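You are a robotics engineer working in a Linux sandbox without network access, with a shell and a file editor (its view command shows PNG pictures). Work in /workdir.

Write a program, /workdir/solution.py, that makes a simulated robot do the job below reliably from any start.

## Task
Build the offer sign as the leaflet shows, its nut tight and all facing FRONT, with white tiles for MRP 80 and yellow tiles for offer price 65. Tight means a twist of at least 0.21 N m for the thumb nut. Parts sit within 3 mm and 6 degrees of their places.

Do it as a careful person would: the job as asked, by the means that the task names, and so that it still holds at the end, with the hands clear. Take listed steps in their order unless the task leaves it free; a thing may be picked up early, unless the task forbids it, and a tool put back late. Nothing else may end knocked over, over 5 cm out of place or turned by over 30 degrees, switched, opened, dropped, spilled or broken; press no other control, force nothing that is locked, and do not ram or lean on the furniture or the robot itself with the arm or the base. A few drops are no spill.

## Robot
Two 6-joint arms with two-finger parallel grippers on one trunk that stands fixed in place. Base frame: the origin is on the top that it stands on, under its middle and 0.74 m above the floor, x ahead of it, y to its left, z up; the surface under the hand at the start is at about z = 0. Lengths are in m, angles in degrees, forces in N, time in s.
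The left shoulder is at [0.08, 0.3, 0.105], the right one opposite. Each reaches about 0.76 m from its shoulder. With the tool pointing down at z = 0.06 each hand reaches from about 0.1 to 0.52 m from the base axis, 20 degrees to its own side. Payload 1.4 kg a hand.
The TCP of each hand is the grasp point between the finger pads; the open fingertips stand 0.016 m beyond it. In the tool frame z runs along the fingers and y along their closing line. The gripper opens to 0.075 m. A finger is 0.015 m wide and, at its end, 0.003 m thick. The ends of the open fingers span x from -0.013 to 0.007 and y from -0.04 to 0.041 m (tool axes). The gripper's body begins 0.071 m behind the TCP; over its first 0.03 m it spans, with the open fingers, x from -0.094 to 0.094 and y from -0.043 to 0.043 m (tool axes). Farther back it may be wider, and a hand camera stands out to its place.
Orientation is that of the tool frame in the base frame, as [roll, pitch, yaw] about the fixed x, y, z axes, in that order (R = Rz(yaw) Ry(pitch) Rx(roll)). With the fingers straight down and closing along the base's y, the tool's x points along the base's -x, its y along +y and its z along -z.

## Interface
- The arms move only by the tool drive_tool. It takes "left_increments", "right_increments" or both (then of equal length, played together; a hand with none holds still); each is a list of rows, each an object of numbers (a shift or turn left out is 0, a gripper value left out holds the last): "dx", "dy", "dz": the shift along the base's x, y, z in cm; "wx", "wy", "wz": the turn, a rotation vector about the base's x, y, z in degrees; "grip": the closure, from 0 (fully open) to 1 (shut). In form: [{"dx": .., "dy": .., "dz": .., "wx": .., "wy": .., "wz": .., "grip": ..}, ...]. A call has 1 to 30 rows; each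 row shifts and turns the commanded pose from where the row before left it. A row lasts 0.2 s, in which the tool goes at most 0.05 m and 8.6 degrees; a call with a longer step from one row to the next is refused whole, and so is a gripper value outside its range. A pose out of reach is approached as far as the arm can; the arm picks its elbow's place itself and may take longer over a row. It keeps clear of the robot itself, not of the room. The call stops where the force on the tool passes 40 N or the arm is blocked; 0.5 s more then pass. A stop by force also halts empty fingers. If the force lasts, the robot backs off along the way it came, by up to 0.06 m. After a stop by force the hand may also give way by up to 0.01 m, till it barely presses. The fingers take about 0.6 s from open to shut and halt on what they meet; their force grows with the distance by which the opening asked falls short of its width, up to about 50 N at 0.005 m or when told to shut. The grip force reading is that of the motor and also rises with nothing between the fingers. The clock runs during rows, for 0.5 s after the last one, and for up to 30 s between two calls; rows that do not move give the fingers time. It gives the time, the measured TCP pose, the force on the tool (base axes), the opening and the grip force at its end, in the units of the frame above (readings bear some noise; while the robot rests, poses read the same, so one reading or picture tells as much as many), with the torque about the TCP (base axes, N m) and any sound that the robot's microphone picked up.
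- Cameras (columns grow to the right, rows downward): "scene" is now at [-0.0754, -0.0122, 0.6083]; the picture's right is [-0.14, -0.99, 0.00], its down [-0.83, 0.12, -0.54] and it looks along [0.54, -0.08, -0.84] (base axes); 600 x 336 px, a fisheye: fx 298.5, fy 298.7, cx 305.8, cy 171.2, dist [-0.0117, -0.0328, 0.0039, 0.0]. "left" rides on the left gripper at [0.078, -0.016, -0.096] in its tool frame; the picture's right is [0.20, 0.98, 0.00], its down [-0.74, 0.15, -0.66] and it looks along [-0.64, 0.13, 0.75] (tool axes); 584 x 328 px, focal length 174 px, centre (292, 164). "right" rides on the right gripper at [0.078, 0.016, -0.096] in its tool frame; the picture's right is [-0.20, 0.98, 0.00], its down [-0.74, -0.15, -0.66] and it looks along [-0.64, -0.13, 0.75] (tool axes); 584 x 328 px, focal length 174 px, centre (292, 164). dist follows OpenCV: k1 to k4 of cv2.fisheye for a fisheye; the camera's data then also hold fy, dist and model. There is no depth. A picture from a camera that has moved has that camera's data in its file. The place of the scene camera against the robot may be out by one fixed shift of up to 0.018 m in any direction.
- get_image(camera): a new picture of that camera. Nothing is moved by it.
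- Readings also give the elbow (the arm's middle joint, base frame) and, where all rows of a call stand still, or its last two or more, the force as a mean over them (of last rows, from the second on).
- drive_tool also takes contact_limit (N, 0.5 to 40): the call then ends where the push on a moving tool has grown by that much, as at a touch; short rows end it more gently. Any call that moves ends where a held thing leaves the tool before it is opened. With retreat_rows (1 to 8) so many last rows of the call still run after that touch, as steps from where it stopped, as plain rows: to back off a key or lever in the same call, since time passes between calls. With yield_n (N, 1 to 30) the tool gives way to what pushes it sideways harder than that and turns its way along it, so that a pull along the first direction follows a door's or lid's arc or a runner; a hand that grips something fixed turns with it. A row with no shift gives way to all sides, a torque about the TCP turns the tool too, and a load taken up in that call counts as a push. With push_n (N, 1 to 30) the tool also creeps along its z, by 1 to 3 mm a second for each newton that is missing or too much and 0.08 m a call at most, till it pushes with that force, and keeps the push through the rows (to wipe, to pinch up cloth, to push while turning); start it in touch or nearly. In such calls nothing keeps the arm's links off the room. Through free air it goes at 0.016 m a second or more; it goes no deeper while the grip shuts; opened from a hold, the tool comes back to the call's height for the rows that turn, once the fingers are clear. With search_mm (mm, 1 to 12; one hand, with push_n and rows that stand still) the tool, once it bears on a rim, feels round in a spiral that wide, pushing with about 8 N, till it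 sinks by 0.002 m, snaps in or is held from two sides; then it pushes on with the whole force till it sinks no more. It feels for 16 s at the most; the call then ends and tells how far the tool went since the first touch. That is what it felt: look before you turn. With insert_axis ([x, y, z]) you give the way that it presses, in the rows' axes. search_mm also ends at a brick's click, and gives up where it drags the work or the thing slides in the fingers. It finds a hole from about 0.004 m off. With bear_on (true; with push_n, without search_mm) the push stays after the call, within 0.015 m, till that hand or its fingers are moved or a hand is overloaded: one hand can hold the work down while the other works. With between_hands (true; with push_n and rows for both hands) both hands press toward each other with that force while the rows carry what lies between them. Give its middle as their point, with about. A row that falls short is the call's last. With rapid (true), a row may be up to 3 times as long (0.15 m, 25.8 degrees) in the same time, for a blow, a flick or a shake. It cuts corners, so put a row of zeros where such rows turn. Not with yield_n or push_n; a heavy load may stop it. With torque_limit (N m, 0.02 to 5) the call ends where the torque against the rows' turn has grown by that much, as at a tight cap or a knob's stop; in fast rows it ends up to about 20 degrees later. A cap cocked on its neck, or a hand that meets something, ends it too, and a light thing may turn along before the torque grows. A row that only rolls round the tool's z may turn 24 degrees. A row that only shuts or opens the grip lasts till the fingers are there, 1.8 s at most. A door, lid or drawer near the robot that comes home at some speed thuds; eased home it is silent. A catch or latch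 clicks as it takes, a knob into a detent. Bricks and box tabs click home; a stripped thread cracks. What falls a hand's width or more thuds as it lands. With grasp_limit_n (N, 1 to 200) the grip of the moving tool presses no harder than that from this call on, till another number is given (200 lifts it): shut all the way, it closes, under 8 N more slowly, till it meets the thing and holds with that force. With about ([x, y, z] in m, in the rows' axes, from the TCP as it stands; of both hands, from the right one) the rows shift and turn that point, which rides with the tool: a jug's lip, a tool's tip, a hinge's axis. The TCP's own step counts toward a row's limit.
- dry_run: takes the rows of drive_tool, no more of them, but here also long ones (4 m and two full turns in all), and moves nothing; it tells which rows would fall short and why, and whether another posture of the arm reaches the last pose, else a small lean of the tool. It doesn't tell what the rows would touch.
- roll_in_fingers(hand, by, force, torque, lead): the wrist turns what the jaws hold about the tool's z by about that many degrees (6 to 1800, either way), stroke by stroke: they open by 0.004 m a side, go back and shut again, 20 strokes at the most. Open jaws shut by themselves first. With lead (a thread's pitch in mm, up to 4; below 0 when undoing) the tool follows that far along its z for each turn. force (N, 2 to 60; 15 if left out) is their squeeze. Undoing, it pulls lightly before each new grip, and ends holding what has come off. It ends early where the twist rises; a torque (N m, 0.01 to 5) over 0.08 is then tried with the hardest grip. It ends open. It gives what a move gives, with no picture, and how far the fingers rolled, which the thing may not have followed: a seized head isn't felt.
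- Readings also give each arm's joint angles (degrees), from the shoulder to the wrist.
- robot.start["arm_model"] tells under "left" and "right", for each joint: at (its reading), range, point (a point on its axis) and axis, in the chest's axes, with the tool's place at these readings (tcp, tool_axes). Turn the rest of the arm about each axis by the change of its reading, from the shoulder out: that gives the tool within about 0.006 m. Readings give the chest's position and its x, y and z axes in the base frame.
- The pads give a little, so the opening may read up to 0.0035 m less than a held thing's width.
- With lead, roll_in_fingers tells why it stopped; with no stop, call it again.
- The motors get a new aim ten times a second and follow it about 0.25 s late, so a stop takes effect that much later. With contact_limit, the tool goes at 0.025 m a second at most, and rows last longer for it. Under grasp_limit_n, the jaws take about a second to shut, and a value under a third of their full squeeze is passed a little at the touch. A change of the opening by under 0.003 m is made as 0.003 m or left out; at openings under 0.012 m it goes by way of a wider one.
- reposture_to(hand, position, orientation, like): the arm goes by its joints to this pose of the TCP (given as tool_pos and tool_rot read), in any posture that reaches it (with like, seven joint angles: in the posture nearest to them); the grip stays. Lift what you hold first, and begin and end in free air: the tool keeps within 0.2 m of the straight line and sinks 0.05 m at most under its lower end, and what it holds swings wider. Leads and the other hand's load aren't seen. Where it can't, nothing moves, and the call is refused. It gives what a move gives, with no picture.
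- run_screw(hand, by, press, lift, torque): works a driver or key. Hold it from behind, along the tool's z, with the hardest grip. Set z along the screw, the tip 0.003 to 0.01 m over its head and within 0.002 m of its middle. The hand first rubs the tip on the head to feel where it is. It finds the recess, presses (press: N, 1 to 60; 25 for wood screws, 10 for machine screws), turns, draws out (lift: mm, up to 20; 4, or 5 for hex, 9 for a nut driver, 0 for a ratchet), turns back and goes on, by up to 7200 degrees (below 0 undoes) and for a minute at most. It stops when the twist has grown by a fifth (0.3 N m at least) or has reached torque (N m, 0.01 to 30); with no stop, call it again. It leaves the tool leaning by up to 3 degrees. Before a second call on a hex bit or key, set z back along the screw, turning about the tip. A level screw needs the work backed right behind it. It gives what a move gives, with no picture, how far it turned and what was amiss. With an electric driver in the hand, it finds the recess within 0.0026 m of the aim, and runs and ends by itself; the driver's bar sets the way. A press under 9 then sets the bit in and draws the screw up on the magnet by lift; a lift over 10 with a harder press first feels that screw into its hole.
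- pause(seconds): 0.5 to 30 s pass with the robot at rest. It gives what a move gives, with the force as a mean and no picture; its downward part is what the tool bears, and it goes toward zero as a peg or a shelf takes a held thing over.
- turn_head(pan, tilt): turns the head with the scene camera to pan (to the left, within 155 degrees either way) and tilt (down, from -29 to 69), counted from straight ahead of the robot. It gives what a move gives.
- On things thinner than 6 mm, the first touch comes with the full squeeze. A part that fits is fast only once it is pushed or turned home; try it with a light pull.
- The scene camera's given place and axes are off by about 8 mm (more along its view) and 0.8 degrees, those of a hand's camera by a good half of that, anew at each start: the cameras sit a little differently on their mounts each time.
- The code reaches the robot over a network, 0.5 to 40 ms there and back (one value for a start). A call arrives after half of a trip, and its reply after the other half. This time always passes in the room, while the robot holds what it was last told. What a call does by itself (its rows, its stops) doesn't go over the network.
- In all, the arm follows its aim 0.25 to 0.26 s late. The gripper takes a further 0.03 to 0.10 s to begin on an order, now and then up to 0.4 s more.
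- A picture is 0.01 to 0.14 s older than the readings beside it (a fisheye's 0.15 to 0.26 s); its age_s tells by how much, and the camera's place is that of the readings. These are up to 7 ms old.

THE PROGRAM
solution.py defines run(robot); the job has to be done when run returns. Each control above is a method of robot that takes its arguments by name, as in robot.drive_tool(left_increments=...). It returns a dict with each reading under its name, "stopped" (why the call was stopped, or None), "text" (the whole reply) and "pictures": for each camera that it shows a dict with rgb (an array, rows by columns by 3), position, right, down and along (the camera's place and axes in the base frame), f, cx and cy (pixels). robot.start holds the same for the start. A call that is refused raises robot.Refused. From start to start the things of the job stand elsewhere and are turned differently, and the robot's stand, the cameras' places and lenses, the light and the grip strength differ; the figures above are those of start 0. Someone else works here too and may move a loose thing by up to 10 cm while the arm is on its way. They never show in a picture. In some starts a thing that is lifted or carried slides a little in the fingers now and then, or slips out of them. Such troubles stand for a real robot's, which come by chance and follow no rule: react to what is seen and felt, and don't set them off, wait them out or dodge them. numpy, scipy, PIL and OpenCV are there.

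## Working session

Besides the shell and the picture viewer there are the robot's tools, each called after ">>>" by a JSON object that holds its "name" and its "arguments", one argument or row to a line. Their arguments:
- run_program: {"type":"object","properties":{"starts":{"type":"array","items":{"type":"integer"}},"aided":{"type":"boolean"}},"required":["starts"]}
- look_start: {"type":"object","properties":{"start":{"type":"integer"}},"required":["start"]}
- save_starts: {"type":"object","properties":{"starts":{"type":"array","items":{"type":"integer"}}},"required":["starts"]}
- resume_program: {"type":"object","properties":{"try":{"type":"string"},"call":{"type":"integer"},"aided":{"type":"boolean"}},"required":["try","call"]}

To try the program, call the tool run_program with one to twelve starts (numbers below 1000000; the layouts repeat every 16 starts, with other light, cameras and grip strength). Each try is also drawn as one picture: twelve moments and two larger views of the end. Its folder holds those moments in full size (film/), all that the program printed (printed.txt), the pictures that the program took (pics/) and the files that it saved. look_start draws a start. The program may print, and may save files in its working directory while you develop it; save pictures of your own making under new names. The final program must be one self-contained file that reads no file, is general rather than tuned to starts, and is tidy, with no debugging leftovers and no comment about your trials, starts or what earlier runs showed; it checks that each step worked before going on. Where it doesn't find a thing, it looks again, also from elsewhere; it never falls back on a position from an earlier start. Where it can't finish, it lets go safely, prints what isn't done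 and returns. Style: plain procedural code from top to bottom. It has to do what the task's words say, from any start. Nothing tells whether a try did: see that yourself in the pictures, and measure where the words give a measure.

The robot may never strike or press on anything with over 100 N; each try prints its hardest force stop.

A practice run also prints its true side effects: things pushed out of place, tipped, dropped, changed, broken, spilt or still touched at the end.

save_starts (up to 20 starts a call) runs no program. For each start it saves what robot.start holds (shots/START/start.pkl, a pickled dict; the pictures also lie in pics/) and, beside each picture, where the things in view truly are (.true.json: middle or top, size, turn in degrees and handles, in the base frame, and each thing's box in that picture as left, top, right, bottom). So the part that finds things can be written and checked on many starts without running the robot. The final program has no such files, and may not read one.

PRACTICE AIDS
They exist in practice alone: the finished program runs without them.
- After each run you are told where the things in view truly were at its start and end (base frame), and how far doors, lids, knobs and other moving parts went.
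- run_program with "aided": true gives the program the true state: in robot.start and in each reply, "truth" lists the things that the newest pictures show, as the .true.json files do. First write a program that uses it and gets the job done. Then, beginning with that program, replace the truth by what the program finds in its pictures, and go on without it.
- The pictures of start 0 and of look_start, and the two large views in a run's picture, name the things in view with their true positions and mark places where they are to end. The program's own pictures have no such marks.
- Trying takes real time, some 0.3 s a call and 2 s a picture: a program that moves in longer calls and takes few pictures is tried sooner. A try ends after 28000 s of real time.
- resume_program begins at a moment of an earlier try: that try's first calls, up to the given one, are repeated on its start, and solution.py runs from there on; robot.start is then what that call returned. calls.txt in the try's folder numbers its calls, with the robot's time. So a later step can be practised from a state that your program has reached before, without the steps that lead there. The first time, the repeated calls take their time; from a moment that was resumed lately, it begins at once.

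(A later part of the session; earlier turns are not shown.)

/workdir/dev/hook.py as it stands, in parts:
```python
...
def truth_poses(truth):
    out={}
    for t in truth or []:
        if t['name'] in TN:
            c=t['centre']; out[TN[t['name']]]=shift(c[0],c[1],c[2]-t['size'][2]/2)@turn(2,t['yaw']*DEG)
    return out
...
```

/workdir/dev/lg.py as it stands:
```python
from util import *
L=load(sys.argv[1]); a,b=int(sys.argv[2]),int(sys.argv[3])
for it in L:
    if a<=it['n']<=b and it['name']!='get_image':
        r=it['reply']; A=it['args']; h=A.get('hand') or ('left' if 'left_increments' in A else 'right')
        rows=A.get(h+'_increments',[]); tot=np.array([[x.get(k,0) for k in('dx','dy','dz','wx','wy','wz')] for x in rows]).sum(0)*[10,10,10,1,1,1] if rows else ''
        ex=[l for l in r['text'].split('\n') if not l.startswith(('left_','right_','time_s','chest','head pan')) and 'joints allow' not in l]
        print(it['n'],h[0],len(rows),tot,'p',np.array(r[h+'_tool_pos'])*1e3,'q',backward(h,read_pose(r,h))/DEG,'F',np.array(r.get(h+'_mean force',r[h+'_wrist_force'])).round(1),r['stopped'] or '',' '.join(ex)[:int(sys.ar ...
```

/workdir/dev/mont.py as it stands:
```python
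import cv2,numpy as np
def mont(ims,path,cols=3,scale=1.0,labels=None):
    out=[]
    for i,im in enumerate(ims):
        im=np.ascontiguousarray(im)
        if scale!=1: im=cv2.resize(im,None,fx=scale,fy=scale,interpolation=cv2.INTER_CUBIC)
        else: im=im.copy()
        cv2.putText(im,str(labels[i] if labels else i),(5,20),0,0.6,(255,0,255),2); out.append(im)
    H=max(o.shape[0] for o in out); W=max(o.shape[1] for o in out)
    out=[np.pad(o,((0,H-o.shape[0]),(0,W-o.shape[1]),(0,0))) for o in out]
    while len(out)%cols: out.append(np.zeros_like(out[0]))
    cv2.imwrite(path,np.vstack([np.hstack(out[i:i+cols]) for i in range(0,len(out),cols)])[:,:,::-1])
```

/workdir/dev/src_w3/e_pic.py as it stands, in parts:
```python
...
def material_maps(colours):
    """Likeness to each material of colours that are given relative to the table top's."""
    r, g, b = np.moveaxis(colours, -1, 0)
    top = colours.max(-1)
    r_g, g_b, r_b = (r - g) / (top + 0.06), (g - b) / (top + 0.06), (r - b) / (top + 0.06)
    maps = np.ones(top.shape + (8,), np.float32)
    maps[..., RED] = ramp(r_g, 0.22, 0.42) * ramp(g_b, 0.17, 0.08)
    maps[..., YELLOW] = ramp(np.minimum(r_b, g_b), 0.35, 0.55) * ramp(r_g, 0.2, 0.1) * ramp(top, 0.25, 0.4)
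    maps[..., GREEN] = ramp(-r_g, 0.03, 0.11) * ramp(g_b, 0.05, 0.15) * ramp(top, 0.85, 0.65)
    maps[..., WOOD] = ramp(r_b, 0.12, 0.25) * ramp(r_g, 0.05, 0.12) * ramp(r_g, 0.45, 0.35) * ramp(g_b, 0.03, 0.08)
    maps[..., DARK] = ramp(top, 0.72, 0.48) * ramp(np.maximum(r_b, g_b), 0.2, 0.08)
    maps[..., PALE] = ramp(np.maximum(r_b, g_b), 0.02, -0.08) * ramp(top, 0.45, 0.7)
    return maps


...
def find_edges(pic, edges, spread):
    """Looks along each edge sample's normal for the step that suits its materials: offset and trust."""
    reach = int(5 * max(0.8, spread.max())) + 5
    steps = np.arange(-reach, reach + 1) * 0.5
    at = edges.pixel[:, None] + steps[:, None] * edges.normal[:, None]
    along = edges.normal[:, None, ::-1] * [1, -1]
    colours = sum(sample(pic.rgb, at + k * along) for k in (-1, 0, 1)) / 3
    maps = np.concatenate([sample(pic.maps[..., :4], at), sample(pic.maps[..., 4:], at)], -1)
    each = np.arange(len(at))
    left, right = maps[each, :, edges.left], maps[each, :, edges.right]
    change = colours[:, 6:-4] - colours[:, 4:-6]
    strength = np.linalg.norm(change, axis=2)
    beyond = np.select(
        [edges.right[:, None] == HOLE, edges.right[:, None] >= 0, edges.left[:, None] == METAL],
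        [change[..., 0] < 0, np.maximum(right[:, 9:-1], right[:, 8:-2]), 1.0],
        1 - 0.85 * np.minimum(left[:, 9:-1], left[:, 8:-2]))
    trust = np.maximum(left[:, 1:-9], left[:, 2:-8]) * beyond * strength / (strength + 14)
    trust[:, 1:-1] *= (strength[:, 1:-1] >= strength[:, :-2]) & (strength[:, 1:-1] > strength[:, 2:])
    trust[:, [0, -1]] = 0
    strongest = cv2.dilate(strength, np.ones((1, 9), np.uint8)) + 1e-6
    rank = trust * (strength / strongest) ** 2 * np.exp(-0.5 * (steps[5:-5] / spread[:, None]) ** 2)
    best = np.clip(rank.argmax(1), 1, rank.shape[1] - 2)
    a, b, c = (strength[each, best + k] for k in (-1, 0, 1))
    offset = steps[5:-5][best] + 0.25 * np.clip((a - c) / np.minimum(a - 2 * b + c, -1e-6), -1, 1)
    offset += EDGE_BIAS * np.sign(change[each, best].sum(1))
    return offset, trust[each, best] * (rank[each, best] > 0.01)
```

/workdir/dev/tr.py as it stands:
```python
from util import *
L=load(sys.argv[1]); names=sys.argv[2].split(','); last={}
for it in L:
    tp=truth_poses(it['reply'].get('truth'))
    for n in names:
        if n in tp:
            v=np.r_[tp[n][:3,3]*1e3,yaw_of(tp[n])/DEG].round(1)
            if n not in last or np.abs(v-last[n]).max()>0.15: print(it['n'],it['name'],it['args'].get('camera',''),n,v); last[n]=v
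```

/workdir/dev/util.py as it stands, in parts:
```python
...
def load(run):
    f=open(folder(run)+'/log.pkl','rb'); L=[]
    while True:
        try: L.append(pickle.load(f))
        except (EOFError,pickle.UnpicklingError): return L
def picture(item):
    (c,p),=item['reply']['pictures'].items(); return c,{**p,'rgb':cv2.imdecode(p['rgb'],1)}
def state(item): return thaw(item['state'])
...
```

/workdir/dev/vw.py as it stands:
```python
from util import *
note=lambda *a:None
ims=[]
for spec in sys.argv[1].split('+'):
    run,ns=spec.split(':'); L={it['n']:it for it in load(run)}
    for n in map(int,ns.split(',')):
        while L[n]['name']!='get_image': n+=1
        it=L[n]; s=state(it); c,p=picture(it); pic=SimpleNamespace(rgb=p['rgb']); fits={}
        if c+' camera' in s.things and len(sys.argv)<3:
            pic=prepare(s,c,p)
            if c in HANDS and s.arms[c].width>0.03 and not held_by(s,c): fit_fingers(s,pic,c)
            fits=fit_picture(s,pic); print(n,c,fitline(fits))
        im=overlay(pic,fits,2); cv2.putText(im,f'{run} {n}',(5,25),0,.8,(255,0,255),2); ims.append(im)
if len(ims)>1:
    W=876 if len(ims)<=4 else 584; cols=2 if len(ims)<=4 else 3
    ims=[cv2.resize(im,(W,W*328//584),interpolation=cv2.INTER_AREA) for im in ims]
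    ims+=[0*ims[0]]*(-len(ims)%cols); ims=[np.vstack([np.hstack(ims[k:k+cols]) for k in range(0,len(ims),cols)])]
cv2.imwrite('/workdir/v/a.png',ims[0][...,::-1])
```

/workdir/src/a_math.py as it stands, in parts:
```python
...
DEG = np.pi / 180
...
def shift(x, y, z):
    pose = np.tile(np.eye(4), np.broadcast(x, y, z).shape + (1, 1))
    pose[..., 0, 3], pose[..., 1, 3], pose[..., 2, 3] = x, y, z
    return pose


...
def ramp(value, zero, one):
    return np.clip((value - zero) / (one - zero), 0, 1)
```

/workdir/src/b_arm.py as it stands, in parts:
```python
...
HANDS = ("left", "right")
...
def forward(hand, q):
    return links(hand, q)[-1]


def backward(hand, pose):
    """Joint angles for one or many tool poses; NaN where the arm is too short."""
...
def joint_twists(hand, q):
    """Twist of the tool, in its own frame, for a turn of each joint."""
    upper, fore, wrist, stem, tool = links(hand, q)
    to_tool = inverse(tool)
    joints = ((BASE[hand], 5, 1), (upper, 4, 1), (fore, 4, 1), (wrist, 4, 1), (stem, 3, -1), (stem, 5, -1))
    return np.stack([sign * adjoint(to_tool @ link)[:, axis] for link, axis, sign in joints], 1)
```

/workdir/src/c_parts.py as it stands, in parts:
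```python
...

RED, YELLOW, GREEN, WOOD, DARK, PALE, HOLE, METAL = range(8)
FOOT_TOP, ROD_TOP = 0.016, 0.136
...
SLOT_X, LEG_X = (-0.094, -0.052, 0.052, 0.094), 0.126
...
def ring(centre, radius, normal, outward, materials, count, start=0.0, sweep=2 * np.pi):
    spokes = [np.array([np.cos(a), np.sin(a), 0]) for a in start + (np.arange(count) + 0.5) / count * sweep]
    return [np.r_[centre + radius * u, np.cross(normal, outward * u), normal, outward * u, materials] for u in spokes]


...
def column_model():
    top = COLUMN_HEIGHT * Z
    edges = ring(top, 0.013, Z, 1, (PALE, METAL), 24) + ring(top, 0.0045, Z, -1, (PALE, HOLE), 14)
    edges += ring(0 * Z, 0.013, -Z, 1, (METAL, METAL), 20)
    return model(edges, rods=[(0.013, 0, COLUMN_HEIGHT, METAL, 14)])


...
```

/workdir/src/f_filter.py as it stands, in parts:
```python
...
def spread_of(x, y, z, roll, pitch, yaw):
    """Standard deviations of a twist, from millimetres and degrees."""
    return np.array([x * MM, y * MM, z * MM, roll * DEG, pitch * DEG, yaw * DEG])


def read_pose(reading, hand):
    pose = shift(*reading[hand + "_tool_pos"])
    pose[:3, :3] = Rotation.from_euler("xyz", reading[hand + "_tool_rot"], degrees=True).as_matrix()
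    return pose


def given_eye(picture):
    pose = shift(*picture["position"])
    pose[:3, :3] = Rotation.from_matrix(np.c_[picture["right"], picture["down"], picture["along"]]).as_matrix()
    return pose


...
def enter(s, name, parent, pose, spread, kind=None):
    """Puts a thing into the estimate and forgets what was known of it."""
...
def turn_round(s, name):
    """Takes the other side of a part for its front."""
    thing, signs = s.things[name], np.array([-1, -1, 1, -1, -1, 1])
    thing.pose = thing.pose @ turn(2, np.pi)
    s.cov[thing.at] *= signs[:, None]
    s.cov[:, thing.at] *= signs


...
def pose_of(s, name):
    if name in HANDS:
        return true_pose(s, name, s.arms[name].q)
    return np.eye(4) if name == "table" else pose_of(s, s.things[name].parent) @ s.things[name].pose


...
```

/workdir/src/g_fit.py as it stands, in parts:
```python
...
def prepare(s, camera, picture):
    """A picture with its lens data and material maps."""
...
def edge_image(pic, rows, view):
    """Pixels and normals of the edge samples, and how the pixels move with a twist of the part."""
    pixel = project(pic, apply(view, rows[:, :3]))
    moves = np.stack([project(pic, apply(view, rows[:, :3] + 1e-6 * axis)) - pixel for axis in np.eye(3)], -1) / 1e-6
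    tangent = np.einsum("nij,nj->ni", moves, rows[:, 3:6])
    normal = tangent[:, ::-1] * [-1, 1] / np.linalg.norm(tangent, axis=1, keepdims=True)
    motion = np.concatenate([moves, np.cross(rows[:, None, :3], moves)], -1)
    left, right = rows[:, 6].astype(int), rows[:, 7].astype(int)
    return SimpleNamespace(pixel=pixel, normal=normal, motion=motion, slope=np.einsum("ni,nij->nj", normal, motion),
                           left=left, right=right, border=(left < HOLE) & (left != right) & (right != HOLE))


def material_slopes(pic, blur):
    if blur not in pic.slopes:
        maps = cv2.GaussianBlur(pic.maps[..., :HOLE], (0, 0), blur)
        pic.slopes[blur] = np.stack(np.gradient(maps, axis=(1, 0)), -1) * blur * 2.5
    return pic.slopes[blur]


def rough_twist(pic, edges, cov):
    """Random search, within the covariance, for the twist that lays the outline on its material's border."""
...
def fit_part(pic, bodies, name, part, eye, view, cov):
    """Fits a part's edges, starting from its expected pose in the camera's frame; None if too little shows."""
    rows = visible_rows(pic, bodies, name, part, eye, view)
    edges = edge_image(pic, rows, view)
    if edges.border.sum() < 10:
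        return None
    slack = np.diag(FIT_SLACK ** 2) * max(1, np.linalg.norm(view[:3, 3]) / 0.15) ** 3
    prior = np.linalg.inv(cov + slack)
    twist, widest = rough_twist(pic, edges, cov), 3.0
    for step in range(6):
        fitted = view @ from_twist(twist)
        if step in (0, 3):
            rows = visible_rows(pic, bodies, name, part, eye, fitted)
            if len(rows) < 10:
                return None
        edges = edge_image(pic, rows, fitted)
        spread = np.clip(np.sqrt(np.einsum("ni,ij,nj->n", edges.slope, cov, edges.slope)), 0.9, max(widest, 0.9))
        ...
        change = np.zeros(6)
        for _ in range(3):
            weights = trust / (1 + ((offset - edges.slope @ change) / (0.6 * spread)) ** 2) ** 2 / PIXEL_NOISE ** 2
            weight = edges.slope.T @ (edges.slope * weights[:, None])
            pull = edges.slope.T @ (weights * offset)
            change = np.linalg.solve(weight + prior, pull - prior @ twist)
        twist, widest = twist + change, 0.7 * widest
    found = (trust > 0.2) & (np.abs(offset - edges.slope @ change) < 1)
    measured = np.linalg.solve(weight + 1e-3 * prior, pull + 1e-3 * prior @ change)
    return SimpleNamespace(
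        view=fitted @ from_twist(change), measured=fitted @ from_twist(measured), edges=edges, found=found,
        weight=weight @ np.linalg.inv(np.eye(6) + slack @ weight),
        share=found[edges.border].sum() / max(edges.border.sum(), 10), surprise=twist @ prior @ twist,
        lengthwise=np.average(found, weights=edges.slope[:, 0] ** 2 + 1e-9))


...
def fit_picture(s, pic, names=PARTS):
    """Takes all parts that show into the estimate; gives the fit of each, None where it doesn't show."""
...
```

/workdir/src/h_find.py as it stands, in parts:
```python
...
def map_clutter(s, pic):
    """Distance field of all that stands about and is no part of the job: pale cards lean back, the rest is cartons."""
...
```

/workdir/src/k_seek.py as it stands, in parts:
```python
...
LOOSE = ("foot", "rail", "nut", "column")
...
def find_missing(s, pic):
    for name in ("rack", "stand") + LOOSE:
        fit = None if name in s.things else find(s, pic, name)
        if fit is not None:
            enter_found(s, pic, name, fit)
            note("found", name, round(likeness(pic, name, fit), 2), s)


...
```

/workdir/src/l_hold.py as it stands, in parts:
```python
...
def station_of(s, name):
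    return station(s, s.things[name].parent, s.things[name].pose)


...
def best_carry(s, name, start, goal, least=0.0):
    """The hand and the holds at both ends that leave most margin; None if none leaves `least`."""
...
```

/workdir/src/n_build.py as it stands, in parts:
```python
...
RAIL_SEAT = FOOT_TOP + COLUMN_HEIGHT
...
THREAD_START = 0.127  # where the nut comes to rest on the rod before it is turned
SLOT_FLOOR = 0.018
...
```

```bash
cd /workdir && tail -32 runs/020_start13/notes.txt | cut -c1-200; echo; grep -v "look" runs/020_start1/notes.txt | cut -c1-200 | tail -50; cd dev; python vw.py 20/13:53,54,55,56
```

```text
#17 21s read tile 4 6 0.926
#17 21s read tile 5 7 0.945
#17 21s CHECKPOINT step0
#19 23s    look scene foot:1.00 rail:0.97 rack:0.96 stan:0.74 nut:1.00 colu:0.71
#20 24s    look scene foot:1.00 rail:0.98 rack:0.96 stan:0.77 nut:1.00 colu:0.58
#22 27s    look right rail:0.97
#22 27s rail front 1 0.877 0
#23 28s site 0 [213.8   9.9   0.    0.   -0.  -59.1] 0.272 2.38 []
#23 31s PICK column left 1 [  0.   0.  58.   0. -35.   0.]
#25 33s    look left  stan:1.00 head:0.81 colu:0.88
#27 35s    look left  stan:0.94 head:0.75 colu:0.96
#33 38s lifted left F=[ 0.  -0.4 -5.2] T=[0.02, -0.08, -0.03] w=23.2
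#35 42s    look left  foot:1.00 rail:0.85 rack:0.87 nut:1.00 colu:0.73 t0:0.67 t1:0.70 t2:0.70 t3:0.91
#37 47s    look right foot:0.90 rail:0.96 stan:0.91 head:0.69 nut:1.00 t0:0.82 t3:0.96 t4:0.95
#38 48s    look right foot:0.97 rail:0.98 stan:0.88 head:0.68 nut:1.00 t0:0.86 t3:1.00 t4:0.95
#38 48s SETBACK the column can't be made out in the fingers
#41 52s    look left  foot:1.00 rail:0.86 rack:0.89 nut:0.97 colu:0.67 t0:0.67 t1:0.70 t2:0.65 t3:1.00
#43 57s    look right rail:0.57 stan:0.97 head:0.74 nut:1.00
#44 58s    look right rail:0.59 stan:0.94 head:0.71 nut:1.00
#44 58s SETBACK the column can't be made out in the fingers
#47 62s    look left  foot:1.00 rail:0.87 rack:0.89 nut:1.00 colu:0.73 t0:0.67 t1:0.75 t2:0.65 t3:0.82
#49 66s    look right foot:0.83 rail:0.90 rack:0.92 stan:0.96 head:0.77 nut:1.00 t0:0.89 t1:1.00 t2:0.93 t3:0.96 t4:0.95 t5:0.93
#50 67s    look right foot:0.84 rail:0.94 rack:0.89 stan:0.96 head:0.77 nut:0.97 t0:0.86 t1:0.94 t2:0.86 t3:0.93 t4:0.91 t5:0.96
#50 67s SETBACK the column can't be made out in the fingers
#53 70s    look left  foot:1.00 rail:0.88 rack:0.98 nut:1.00 colu:0.67 t0:0.58 t1:0.70 t2:0.65 t3:0.91
#55 74s    look right foot:1.00 rail:1.00 rack:0.94 stan:0.91 head:0.66 nut:1.00 t0:0.82 t1:1.00 t2:0.89 t3:0.64 t4:0.94 t5:0.89
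#56 75s    look right foot:1.00 rail:1.00 rack:0.89 stan:0.93 head:0.69 nut:1.00 t0:0.82 t1:1.00 t2:0.89 t3:0.77 t4:0.94 t5:0.75
#56 75s SETBACK the column can't be made out in the fingers
#59 78s    look left  foot:1.00 rail:0.87 rack:0.98 nut:0.96 colu:0.67 t0:0.67 t1:0.75 t2:0.60 t3:0.91
#61 83s    look right foot:0.95 rail:0.97 rack:0.90 stan:0.93 head:0.75 nut:1.00 t0:0.79 t1:0.89 t2:1.00 t3:0.96 t4:0.93 t5:0.95
#62 84s    look right foot:0.92 rail:0.96 rack:0.90 stan:0.87 head:0.74 nut:1.00 t0:0.75 t1:0.86 t2:1.00 t3:0.96 t4:0.89 t5:0.95
#62 84s SETBACK the column can't be made out in the fingers

#4 6s found nut 1 err [15.9 17.4 -0.  -0. ]
#4 6s found column 1 err [15.1 17.7 -0.   0. ]
#17 20s read tile 0 0 0.945
#17 20s read tile 1 3 0.898
#17 21s read tile 2 8 0.881
#17 21s read tile 3 5 0.882
#17 21s read tile 4 6 0.904
#17 21s read tile 5 7 0.919
#17 21s CHECKPOINT step0
#22 26s rail front 1 0.311 0.2
#22 26s SETBACK the rail's lettering can't be made out
#24 29s moved rail [ 60.3 -18.5  -0.4  -0.2  -0.2   0.3]
#27 33s rail front 1 0.902 0
#28 42s site 531 [ 173.   -97.4    0.    -0.    -0.  -100.5] 1.34 3.87 ['column']
#28 44s site 7 [160.  -71.9   0.    0.    0.  -82.6] 1.37 2.7 ['column']
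#28 44s PICK column left 1 [  0.    0.   58.    0.    0.  -67.5]
#37 52s lifted left F=[-0.5  0.5 -4.6] T=[-0.08, -0.07, 0.04] w=24.8
#44 58s set down column err [ 3.3 -1.3  0.  -0. ]
#46 60s SLIDE right [  0.   0. 106.   0.   0. 150.] [160.  -71.9  -0.   -0.    0.  -82.6]
#55 68s slid right F=[ 9.3  7.  -4.1] T=[-0.14, 0.05, 0.05] w=7.6 [-12.6  29.6   3.9   4.5   2.5  -0.9]
#60 72s foot foot err [ 3.1 -0.8  0.  -0.4]
#62 74s SLIDE right [  0.   0. 106.   0.   0. 150.] [160.  -71.9   0.   -0.    0.  -82.6]
#71 81s slid right F=[ 7.7  9.3 -4.4] T=[-0.18, 0.11, 0.04] w=7.6 [-16.2  23.5   2.9   3.3   2.8  -0.6]
#76 84s foot foot err [3.  0.1 0.  0.3]
#78 87s SLIDE right [  0.   0. 106.   0.   0. 150.] [160.  -71.9   0.    0.   -0.  -82.6]
#87 94s slid right F=[ 8.2  9.1 -5.7] T=[-0.05, 0.08, 0.23] w=7.6 [-19.5  21.3   2.2   3.1   3.2   0.8]
#92 97s foot foot err [3.5 1.4 0.  0.1]
#94 99s SLIDE right [  0.   0. 106.   0.   0. 150.] [160.  -71.9   0.   -0.   -0.  -82.6]
#103 106s slid right F=[ 7.6  9.6 -6.1] T=[-0.08, 0.04, 0.18] w=7.6 [-22.7  20.7   1.6   3.    3.9   0.8]
#108 109s foot foot err [ 3.5  2.   0.  -0.3]
#110 112s SETBACK the foot stays short of its place
#112 116s site 307 [146.1 -65.4   0.    0.    0.  -77.3] 0.59 1.89 []
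#112 117s SLIDE right [  0.   0. 106.   0.   0. 135.] [146.1 -65.4   0.   -0.    0.  -77.3]
#121 124s slid right F=[ 8.4  8.5 -5.6] T=[-0.09, 0.03, 0.2] w=7.6 [-12.1  25.2   2.6   3.9   2.1  -0. ]
#126 128s foot foot err [ 3.8  3.1 -0.   0.6]
#128 130s SLIDE right [  0.   0. 106.   0.   0. 135.] [146.1 -65.4   0.    0.    0.  -77.3]
#136 137s slid right F=[ 7.3  9.  -7.3] T=[-0.09, 0.05, 0.25] w=7.6 [-14.3  21.2   1.9   3.2   2.4   0.7]
#141 140s foot foot err [ 4.1  3.9  0.  -0.2]
#143 143s SLIDE right [  0.   0. 106.   0.   0. 135.] [146.1 -65.4   0.    0.    0.  -77.3]
#151 149s slid right F=[ 8.   8.4 -6.1] T=[-0.07, 0.01, 0.19] w=7.6 [-14.1  21.    2.1   3.3   2.3   0.8]
#156 152s foot foot err [ 4.5  4.1 -0.  -0.1]
#158 155s SLIDE right [  0.   0. 106.   0.   0. 135.] [146.1 -65.4   0.    0.   -0.  -77.3]
#170 162s slid right F=[ 6.7  9.6 -6.9] T=[-0.2, 0.05, 0.19] w=7.6 [-16.1  21.5   1.8   3.    2.7   0.1]
#175 165s foot foot err [5.  4.6 0.  0.5]
#177 167s SETBACK the foot stays short of its place
#179 171s site 0 [162.  -49.3   0.    0.    0.  -70.5] 0 1.38 []
#179 171s PICK column left 1 [  0.    0.   58.   27.4 -27.4  86.9]
#189 178s lifted left F=[-0.4 -0.8 -5.6] T=[-0.08, -0.06, 0.02] w=24.8
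#195 186s SETBACK the column can't be made out in the fingers
#201 194s SETBACK the column can't be made out in the fingers
53 left foot:1.00 rail:0.88 rack:0.98 nut:1.00 colu:0.67 t0:0.58 t1:0.70 t2:0.65 t3:0.91
55 right foot:1.00 rail:1.00 rack:0.94 stan:0.91 head:0.66 nut:1.00 t0:0.82 t1:1.00 t2:0.89 t3:0.64 t4:0.94 t5:0.89
55 right foot:1.00 rail:1.00 rack:0.94 stan:0.91 head:0.66 nut:1.00 t0:0.82 t1:1.00 t2:0.89 t3:0.64 t4:0.94 t5:0.89
56 right foot:1.00 rail:1.00 rack:0.89 stan:0.93 head:0.69 nut:1.00 t0:0.82 t1:1.00 t2:0.89 t3:0.77 t4:0.94 t5:0.75
```

View /workdir/v/a.png

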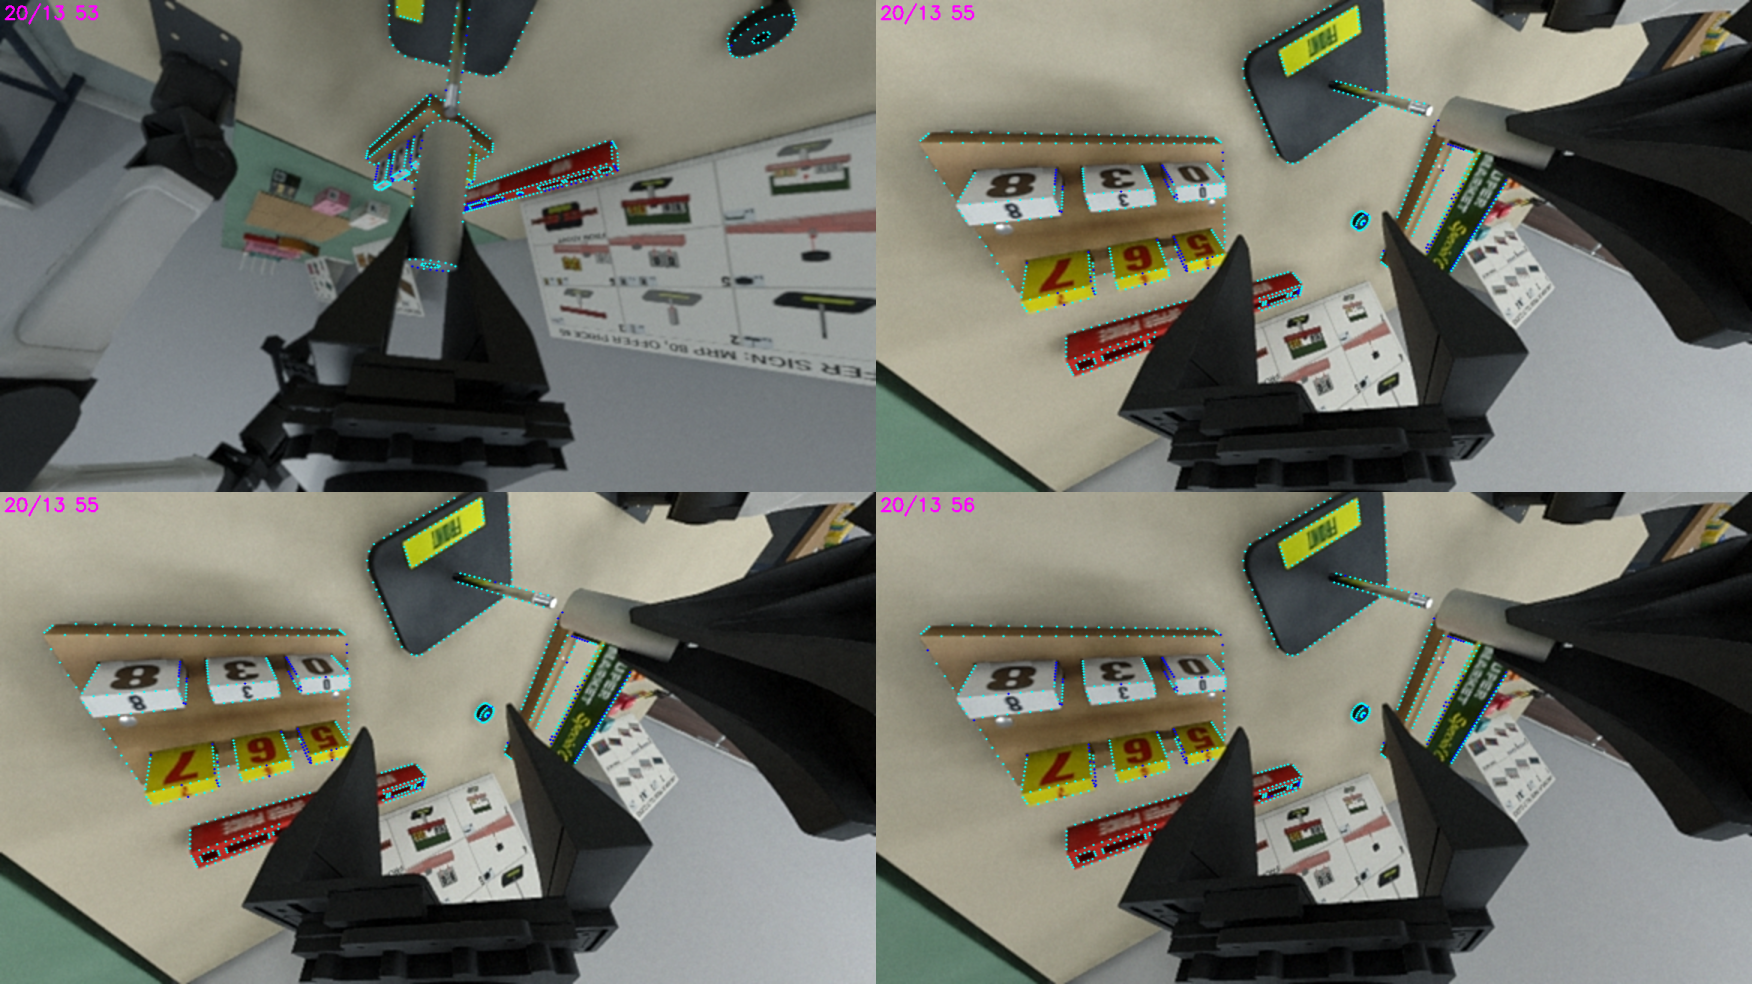

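```bash
cd /workdir/dev && python lg.py 20/1 50 74 60; python tr.py 20/1 foot | head -20; grep -v "look" ../runs/020_start12/notes.txt | cut -c1-170 | tail -32; tail -12 ../runs/020_start12/notes.txt
```

```text
51 r 4 [ 0.32 -1.19 -3.53  1.02 -1.12 -0.13] p [306.6 -63.5 111.7] q [42.73 24.47 77.63 76.91 -2.31 -0.37] F [2.7 4.  2.9]  
52 r 3 [ 0.56 -0.44 -5.94 -1.39 -0.2  -0.44] p [306.6 -63.9 108.6] q [42.77 24.49 78.32 76.3  -2.11 -0.33] F [1.8 2.6 2.8]  
53 r 3 [-4.28 -2.47 -0.43 -0.35  1.22  1.09] p [304.1 -66.1 105.5] q [42.8  24.5  79.14 76.29 -2.2  -0.8 ] F [2.9 2.8 2.2]  
54 r 1 [0 0 0 0 0 0] p [304.2 -66.3 105.3] q [42.78 24.49 79.2  76.24 -2.2  -0.92] F [2.8 3.4 2.8]  
55 r 26 [-154.45   -3.63   19.51    2.29   -1.1    25.29] p [173.5 -58.1 110. ] q [ 65.63   4.11 103.1   67.96   0.31  -3.46] F [ 9.3  7.  -4.1]  
56 r 4 [  2.8    3.98 -16.45  -0.86   0.01   0.12] p [173.3 -57.8 109.3] q [ 65.69   4.16 103.21  67.8    0.31  -3.49] F [7.  4.5 4.1]  
57 r 4 [22.66 10.57  3.21  2.2  -4.45 -0.5 ] p [175.9 -57.1 109.1] q [ 65.43   4.25 103.14  67.47   0.58  -3.55] F [ 0.8 -0.5 -1.8]  
58 r 1 [0 0 0 0 0 0] p [176.1 -57.9 109. ] q [ 65.5    4.19 103.24  67.51   0.89  -3.48] F [ 0.1 -0.6 -0.6]  
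59 r 10 [ 3.57 -0.31 62.87 -0.56  0.21 -0.02] p [176.4 -61.2 171.5] q [65.14  5.04 88.12 82.48  0.82 -3.75] F [-2.6 -5.7 -4.5]  
61 r 17 [ 163.3  -403.12  142.95   13.87  -36.28  -99.07] p [ 338.4 -462.4  301.5] q [-30.42  -9.71  80.03  65.38  -0.35  -0.15] F [ 0.3  0.5 -3.8]  
63 r 17 [-159.84  403.21 -134.19  -10.79   40.03   97.66] p [182.  -57.5 187.6] q [62.04  8.   81.16 87.4  -2.9  -3.25] F [0.1 0.2 2.3]  
65 r 11 [  3.2    2.23 -66.76  -1.85  -0.22   0.42] p [182.7 -55.8 122.6] q [62.32  8.83 95.44 74.68 -2.57 -3.48] F [ 0.4 -0.   2.9]  
67 r 4 [  0.03   0.05 -11.67   0.1   -0.05  -0.  ] p [182.8 -55.3 109.8] q [62.36  9.04 98.11 71.81 -2.57 -3.54] F [0.7 0.2 2.9]  
68 r 3 [-1.52 -2.79  2.23 -1.13  0.94 -0.71] p [181.9 -59.  107.6] q [62.1   9.84 97.97 72.86 -2.66 -3.5 ] F [-2.1 -2.9 -0.3]  
69 r 3 [ 3.57  6.11  2.44  2.12 -1.02 -1.11] p [183.1 -56.8 107.4] q [62.1   9.73 98.01 72.21 -2.61 -3.31] F [-1.5 -2.5 -1.4]  
70 r 1 [0 0 0 0 0 0] p [182.7 -56.5 107. ] q [62.2   9.66 98.17 72.02 -2.61 -3.31] F [-1.6 -2.2 -0.1]  
71 r 12 [-34.88 -18.79  16.76   1.04  -0.1    4.2 ] p [170.1 -55.1 110.1] q [ 65.55   4.86 102.31  68.49  -1.25  -3.24] F [ 7.7  9.3 -4.4]  
72 r 4 [  3.04   4.04 -16.51  -0.87  -0.05   0.13] p [170.4 -54.9 108.9] q [ 65.62   4.56 102.87  67.82  -1.07  -3.27] F [6.5 4.4 3.1]  
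73 r 3 [18.35 13.87  2.02  2.96 -3.09 -0.35] p [172.9 -53.7 108.6] q [ 65.36   4.64 102.81  67.39  -0.9   -3.33] F [-0.1 -1.3 -1. ]  
74 r 1 [0 0 0 0 0 0] p [173.9 -53.3 108.6] q [ 65.33   4.62 102.82  67.2   -0.73  -3.45] F [-0.1 -0.4 -0.2]  
1 drive_tool  foot [ 305.  -68.    0. -108.]
55 drive_tool  foot [181. -60.   3. -86.]
58 drive_tool  foot [185. -59.   0. -86.]
71 drive_tool  foot [177. -57.   1. -82.]
74 drive_tool  foot [179. -56.   0. -82.]
87 drive_tool  foot [174. -55.   1. -79.]
90 drive_tool  foot [175. -55.   0. -79.]
103 drive_tool  foot [172. -54.   0. -77.]
105 drive_tool  foot [173. -54.   0. -77.]
121 drive_tool  foot [162. -54.   2. -74.]
122 drive_tool  foot [162. -54.   1. -74.]
124 drive_tool  foot [164. -54.   0. -74.]
136 drive_tool  foot [158. -54.   1. -71.]
137 drive_tool  foot [158. -54.   0. -71.]
138 drive_tool  foot [159. -54.   0. -71.]
151 drive_tool  foot [157. -54.   1. -71.]
154 drive_tool  foot [158. -54.   0. -71.]
170 drive_tool  foot [157. -54.   0. -71.]
#49 58s slid right F=[ 2.4 10.2 -5.9] T=[-0.03, -0.07, -0.16] w=7.7 [-18.2 -19.1   3.2  -3.2   2.8  -0.8]
#54 62s foot foot err [5.5 1.7 0.  0.4]
#56 65s SLIDE right [   0.    0.  106.   -0.   -0. -150.] [ 135.2  -89.     0.     0.     0.  -134.2]
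#65 72s slid right F=[ 2.4  9.9 -5.4] T=[-0.08, -0.07, -0.16] w=7.7 [-20.1 -18.4   3.6  -3.5   3.2  -1. ]
#70 75s foot foot err [ 6.5  2.   0.  -0.5]
#72 78s SLIDE right [   0.    0.  106.   -0.   -0. -150.] [ 135.2  -89.     0.     0.     0.  -134.2]
#80 84s slid right F=[ 2.6 10.6 -5.6] T=[-0.05, 0.01, -0.15] w=7.7 [-21.1 -17.1   3.4  -3.    3.2  -0.9]
#85 88s foot foot err [ 7.5  2.4  0.  -0.4]
#87 90s SETBACK the foot stays short of its place
#89 93s site 665 [ 169.9  -82.8    0.    -0.    -0.  -121.4] 0.62 1.96 []
#89 94s SLIDE right [   0.    0.  106.   -0.   -0. -165.] [ 169.9  -82.8    0.     0.     0.  -121.4]
#97 102s slid right F=[-1.9  7.3 -6.4] T=[-0.15, 0.16, -0.05] w=7.7 [ 13.8 -17.1   4.7  -2.9  -2.4  -0.9]
#102 105s foot foot err [ 6.7  1.5  0.  -0.1]
#104 108s SLIDE right [   0.    0.  106.   -0.   -0. -165.] [ 169.9  -82.8    0.     0.    -0.  -121.4]
#112 116s slid right F=[ -8.2  -5.6 -12.2] T=[0.1, -0.19, -0.04] w=7.7 [16.5 -9.3  3.7 -1.4 -2.  -0.4]
#117 120s foot foot err [6.8 1.1 0.  0.4]
#119 122s SLIDE right [   0.    0.  106.   -0.   -0. -165.] [ 169.9  -82.8    0.     0.    -0.  -121.4]
#128 130s slid right F=[ -7.5  -8.  -13.7] T=[0.09, -0.13, -0.07] w=7.7 [20.9 -3.5  3.6 -0.6 -2.9 -0.6]
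#133 133s foot foot err [ 6.8  0.8  0.  -0. ]
#135 136s SLIDE right [  0.   0. 106.   0.   0. 180.] [ 169.9  -82.8    0.     0.     0.  -121.4]
#143 142s slid right F=[ -7.6  -7.7 -14.8] T=[-0.01, -0.13, -0.15] w=7.7 [20.6 -6.   2.1 -0.8 -2.9  0. ]
#148 146s foot foot err [6.2 0.4 0.  0.4]
#150 148s SETBACK the foot stays short of its place
#152 151s site 0 [ 154.4  -92.5    0.     0.     0.  -127.6] 0 1.35 []
#152 152s PICK column right 1 [ 0.   0.  45.  -8.2 19.9 44.5]
#156 155s SETBACK the column doesn't show where it was
#158 157s found column 0.95 err [ 6.8  0.8 -0.   0. ]
#158 158s PICK column right 1 [ 0.   0.  45.  -8.2 19.9 44.5]
#162 162s SETBACK the column doesn't show where it was
#164 164s found column 0.95 err [ 7.   1.2 -0.   0. ]
#164 165s PICK column right 1 [ 0.   0.  45.  -8.2 19.9 44.5]
#168 168s SETBACK the column doesn't show where it was
#158 158s PICK column right 1 [ 0.   0.  45.  -8.2 19.9 44.5]
#160 160s    look right foot:0.97 rail:1.00 rack:0.71 stan:0.83 head:0.97 colu:0.00! t0:0.75 t1:0.85 t2:0.91 t3:0.89 t4:0.96 t5:1.00
#161 161s    look scene foot:1.00 rail:1.00 rack:1.00 stan:0.98 nut:1.00 colu:0.94
#162 162s    look right foot:0.97 rail:1.00 rack:0.78 stan:0.89 head:0.97 colu:0.00! t0:0.75 t1:0.96 t2:0.86 t3:0.89 t4:0.96 t5:1.00
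#162 162s SETBACK the column doesn't show where it was
#164 164s    look scene foot:0.98 rail:1.00 rack:0.98 stan:0.98 nut:1.00
#164 164s found column 0.95 err [ 7.   1.2 -0.   0. ]
#164 165s PICK column right 1 [ 0.   0.  45.  -8.2 19.9 44.5]
#166 167s    look right foot:0.95 rail:1.00 rack:0.80 stan:0.89 head:0.97 colu:0.00! t0:0.79 t1:0.96 t2:0.95 t3:0.89 t4:0.93 t5:0.93
#167 168s    look scene foot:0.99 rail:1.00 rack:1.00 stan:0.98 nut:1.00 colu:0.83
#168 168s    look right foot:0.95 rail:1.00 rack:0.78 stan:0.89 head:0.97 colu:0.00! t0:0.79 t1:0.96 t2:0.95 t3:0.79 t4:0.93 t5:0.96
#168 168s SETBACK the column doesn't show where it was
```

```bash
cd /workdir/dev && python vw.py 20/12:166,160
```

```text
166 right foot:0.95 rail:1.00 rack:0.80 stan:0.89 head:0.97 colu:0.00! t0:0.79 t1:0.96 t2:0.95 t3:0.89 t4:0.93 t5:0.93
160 right foot:0.97 rail:1.00 rack:0.71 stan:0.83 head:0.97 colu:0.00! t0:0.75 t1:0.85 t2:0.91 t3:0.89 t4:0.96 t5:1.00
```

View /workdir/v/a.png

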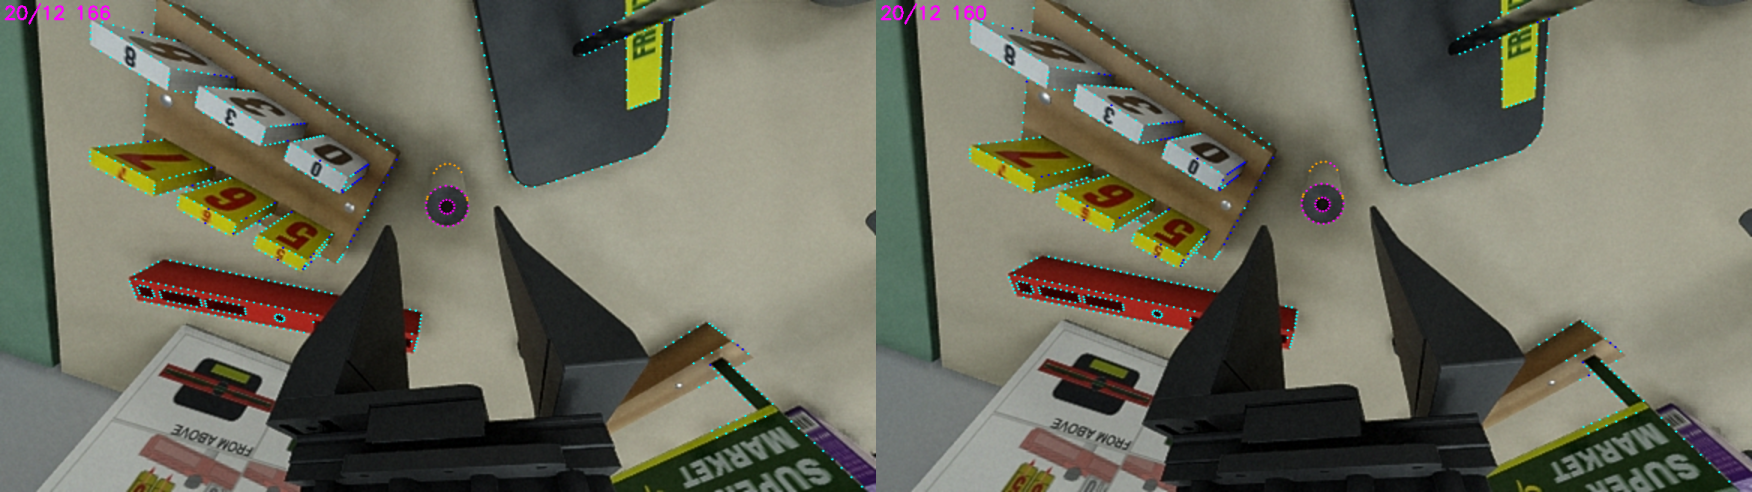

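```bash
cd /workdir/dev && cat > k2.py <<'E'
from util import *
for run in ('20/1','20/12'):
    L=load(run); aim={}; A=[];B=[]
    for it in L:
        r=it['reply']
        if it['name']=='get_image':
            s=state(it); aim={h:s.arms[h].aim.copy() for h in HANDS}; continue
        if it['name']!='drive_tool' or not aim: continue
        a=it['args']; h='left' if 'left_increments' in a else 'right'
        P=forward(h,aim[h])
        for x in a[h+'_increments']:
            P[:3,3]+=np.array([x.get(k,0) for k in('dx','dy','dz')])/100
            P[:3,:3]=Rotation.from_rotvec([x.get(k,0) for k in('wx','wy','wz')],degrees=True).as_matrix()@P[:3,:3]
        aim[h]=backward(h,P); q=backward(h,read_pose(r,h)); R=forward(h,q)[:3,:3]
        F=np.array(r.get(h+'_mean force',r[h+'_wrist_force'])); T=np.array(r[h+'_ft_torque'])
        tau=joint_twists(h,q).T@np.r_[R.T@F,R.T@T]
        A.append(aim[h]-q); B.append(tau)
        if run=='20/1' and it['n'] in (54,55,56,57,71,72,73): print(it['n'],(aim[h]-q)/DEG,tau)
    A=np.array(A);B=np.array(B)
    print([np.polyfit(A[:,k],-B[:,k],1).round(2) for k in range(6)],[np.corrcoef(A[:,k],B[:,k])[0,1].round(2) for k in range(6)])
E
python k2.py
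```

```text
54 [-0.01 -0.01  0.8   0.02  0.12 -0.5 ] [ 0.14 -0.6  -1.34 -0.64 -0.04  0.07]
55 [ 1.53 -2.42  0.23  5.26 -3.45  1.16] [-1.39  1.22 -1.56 -2.44  0.91 -0.32]
56 [ 1.46 -0.51  1.92  2.46 -3.12  1.06] [-1.24 -0.75 -2.51 -1.37  0.52 -0.15]
57 [ 0.26 -0.08  0.21  0.3  -0.25  0.01] [-0.3   0.68  0.68  0.22 -0.17  0.04]
71 [ 1.36 -2.98  0.61  4.99 -1.77  1.12] [-0.83  1.35 -1.81 -2.73  0.51 -0.21]
72 [ 1.29 -0.71  1.84  2.68 -1.57  1.01] [-1.13 -0.57 -2.26 -1.37  0.36 -0.15]
73 [ 0.26 -0.13  0.21  0.23 -0.15  0.05] [-0.15  0.42  0.72  0.45 -0.29  0.05]
[array([35.87, -0.02]), array([23.42, -0.18]), array([79.54, -0.34]), array([26.34, -0.09]), array([10.37,  0.01]), array([ 8.94, -0.01])] [np.float64(-0.8), np.float64(-0.56), np.float64(-0.82), np.float64(-0.68), np.float64(-0.67), np.float64(-0.88)]
[array([35.8 , -0.16]), array([37.69, -0.36]), array([85.24, -0.36]), array([26.14, -0.21]), array([13.78, -0.02]), array([11.05, -0.03])] [np.float64(-0.69), np.float64(-0.58), np.float64(-0.94), np.float64(-0.67), np.float64(-0.87), np.float64(-0.87)]
```

```bash
cd /workdir && python - <<'E'
import re
def sub(f,a,b,n=1):
    t=open(f).read(); assert a in t,(f,a); open(f,'w').write(t.replace(a,b) if n==0 else t.replace(a,b,n))
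sub('src/c_parts.py','RED, YELLOW, GREEN, WOOD, DARK, PALE, HOLE, METAL = range(8)','RED, YELLOW, GREEN, WOOD, DARK, PALE, GREY, METAL, HOLE = range(9)')
sub('src/c_parts.py','ring(top, 0.013, Z, 1, (PALE, METAL), 24) + ring(top, 0.0045, Z, -1, (PALE, HOLE), 14)','ring(top, 0.013, Z, 1, (GREY, METAL), 24) + ring(top, 0.0045, Z, -1, (GREY, HOLE), 14)')
sub('src/e_pic.py','''    maps[..., PALE] = ramp(np.maximum(r_b, g_b), 0.02, -0.08) * ramp(top, 0.45, 0.7)
''','''    maps[..., GREY] = ramp(np.maximum(r_b, g_b), 0.02, -0.08) * ramp(top, 0.12, 0.25)
    maps[..., PALE] = maps[..., GREY] * ramp(top, 0.45, 0.7)
''')
sub('src/e_pic.py','maps[each, :, edges.right]\n','maps[each, :, np.minimum(edges.right, METAL)]\n')
sub('src/e_pic.py','edges.left[:, None] == METAL]','edges.left[:, None] >= GREY]')
sub('src/g_fit.py','border=(left < HOLE) & (left != right) & (right != HOLE))','border=(left < METAL) & (left != right) & (right != HOLE))')
sub('src/g_fit.py','pic.maps[..., :HOLE]','pic.maps[..., :METAL]')
sub('src/g_fit.py','''    if edges.border.sum() < 10:
        return None
''','''    coloured = edges.border.sum() >= 10
    if not coloured and (edges.left == METAL).sum() < 20:
        return None
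''')
sub('src/g_fit.py','twist, widest = rough_twist(pic, edges, cov), 3.0','twist, widest = rough_twist(pic, edges, cov) if coloured else np.zeros(6), 3.0')
sub('src/g_fit.py','''    measured = np''','''    counted = edges.border if coloured else edges.left == METAL
    measured = np''')
sub('src/g_fit.py','share=found[edges.border].sum() / max(edges.border.sum(), 10)','share=found[counted].sum() / max(counted.sum(), 10)')
E
cd dev; python vw.py 20/12:166+20/13:37,43,55
cat > s2.py <<'E'
from util import *
def setup(k):
    run=('18/%d' if k<4 else '19/%d')%(k+16)
    L=load(run); it=[i for i in L if i['name']=='get_image'][0]; s=state(it); c,p=picture(it); TP={}
    for i in L: TP.update(truth_poses(i['reply'].get('truth')))
    enter(s, "scene camera", "table", given_eye(p), spread_of(10, 10, 14, 0.8, 0.8, 0.8)); pic=prepare(s,c,p); find_missing(s,pic); fit_picture(s, pic, ("rack", "stand") + LOOSE); map_clutter(s,pic)
    if 'column' not in s.things: enter(s,'column','table',TP['column'],np.zeros(6))
    if pose_of(s,'rail')[:2,0]@TP['rail'][:2,0]<0: turn_round(s,'rail')
    return s
steps=[("column", "foot", shift(0, 0, FOOT_TOP)), ("rail", "foot", shift(0, 0, RAIL_SEAT)),("nut", "foot", shift(0, 0, THREAD_START))]
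steps += [(name, "rail", shift(x, 0, SLOT_FLOOR)) for name, x in zip(['tile 2','tile 0','tile 4','tile 3'], SLOT_X)]+[("header", "rail", shift(0, 0, SLOT_FLOOR))]
if __name__=='__main__':
  for k in map(int,sys.argv[1].split(',')):
    s=setup(k); out=f'{k}:'
    for name,_,_ in steps:
        e=station_of(s,name); c=best_carry(s,name,e,e,-5)
        out+=f" {name[:3]}:"+(f"{c.hand[0]}{c.margin:.1f}/{np.degrees(np.arccos(-c.hold[2,2])):.0f}" if c else '-')
    print(out,(pose_of(s,'column')[:2,3]*1e3).round())
E
python s2.py 10,3,9,7
```

```text
166 right foot:0.95 rail:1.00 rack:0.80 stan:0.89 head:0.97 colu:1.00 t0:0.79 t1:0.96 t2:0.95 t3:0.89 t4:0.93 t5:0.93
37 right foot:0.90 rail:0.96 stan:0.91 head:0.69 nut:1.00 colu:0.97 t0:0.82 t3:0.96 t4:0.95
43 right foot:0.90 rail:0.59 stan:0.97 head:0.70 nut:1.00 colu:0.88
55 right foot:1.00 rail:1.00 rack:0.94 stan:0.91 head:0.66 nut:1.00 colu:0.94 t0:0.82 t1:1.00 t2:0.89 t3:0.68 t4:0.94 t5:0.89
10: col:r-1.4/21 rai:r1.0/0 nut:r1.0/0 til:r1.0/0 til:r1.0/0 til:r1.0/7 til:r1.0/0 hea:l1.0/7 [ 163. -331.]
3: col:l1.0/0 rai:r1.0/0 nut:l0.9/7 til:r1.0/0 til:r0.6/21 til:r1.0/7 til:r1.0/0 hea:l1.0/0 [207. 211.]
9: col:r1.0/0 rai:r1.0/0 nut:l1.0/0 til:r1.0/0 til:r1.0/0 til:r1.0/7 til:r1.0/0 hea:l1.0/0 [106.  -8.]
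7: col:r1.0/0 rai:l1.0/21 nut:l1.0/0 til:r1.0/0 til:r1.0/0 til:r1.0/7 til:r1.0/0 hea:l1.0/0 [402. -39.]
```

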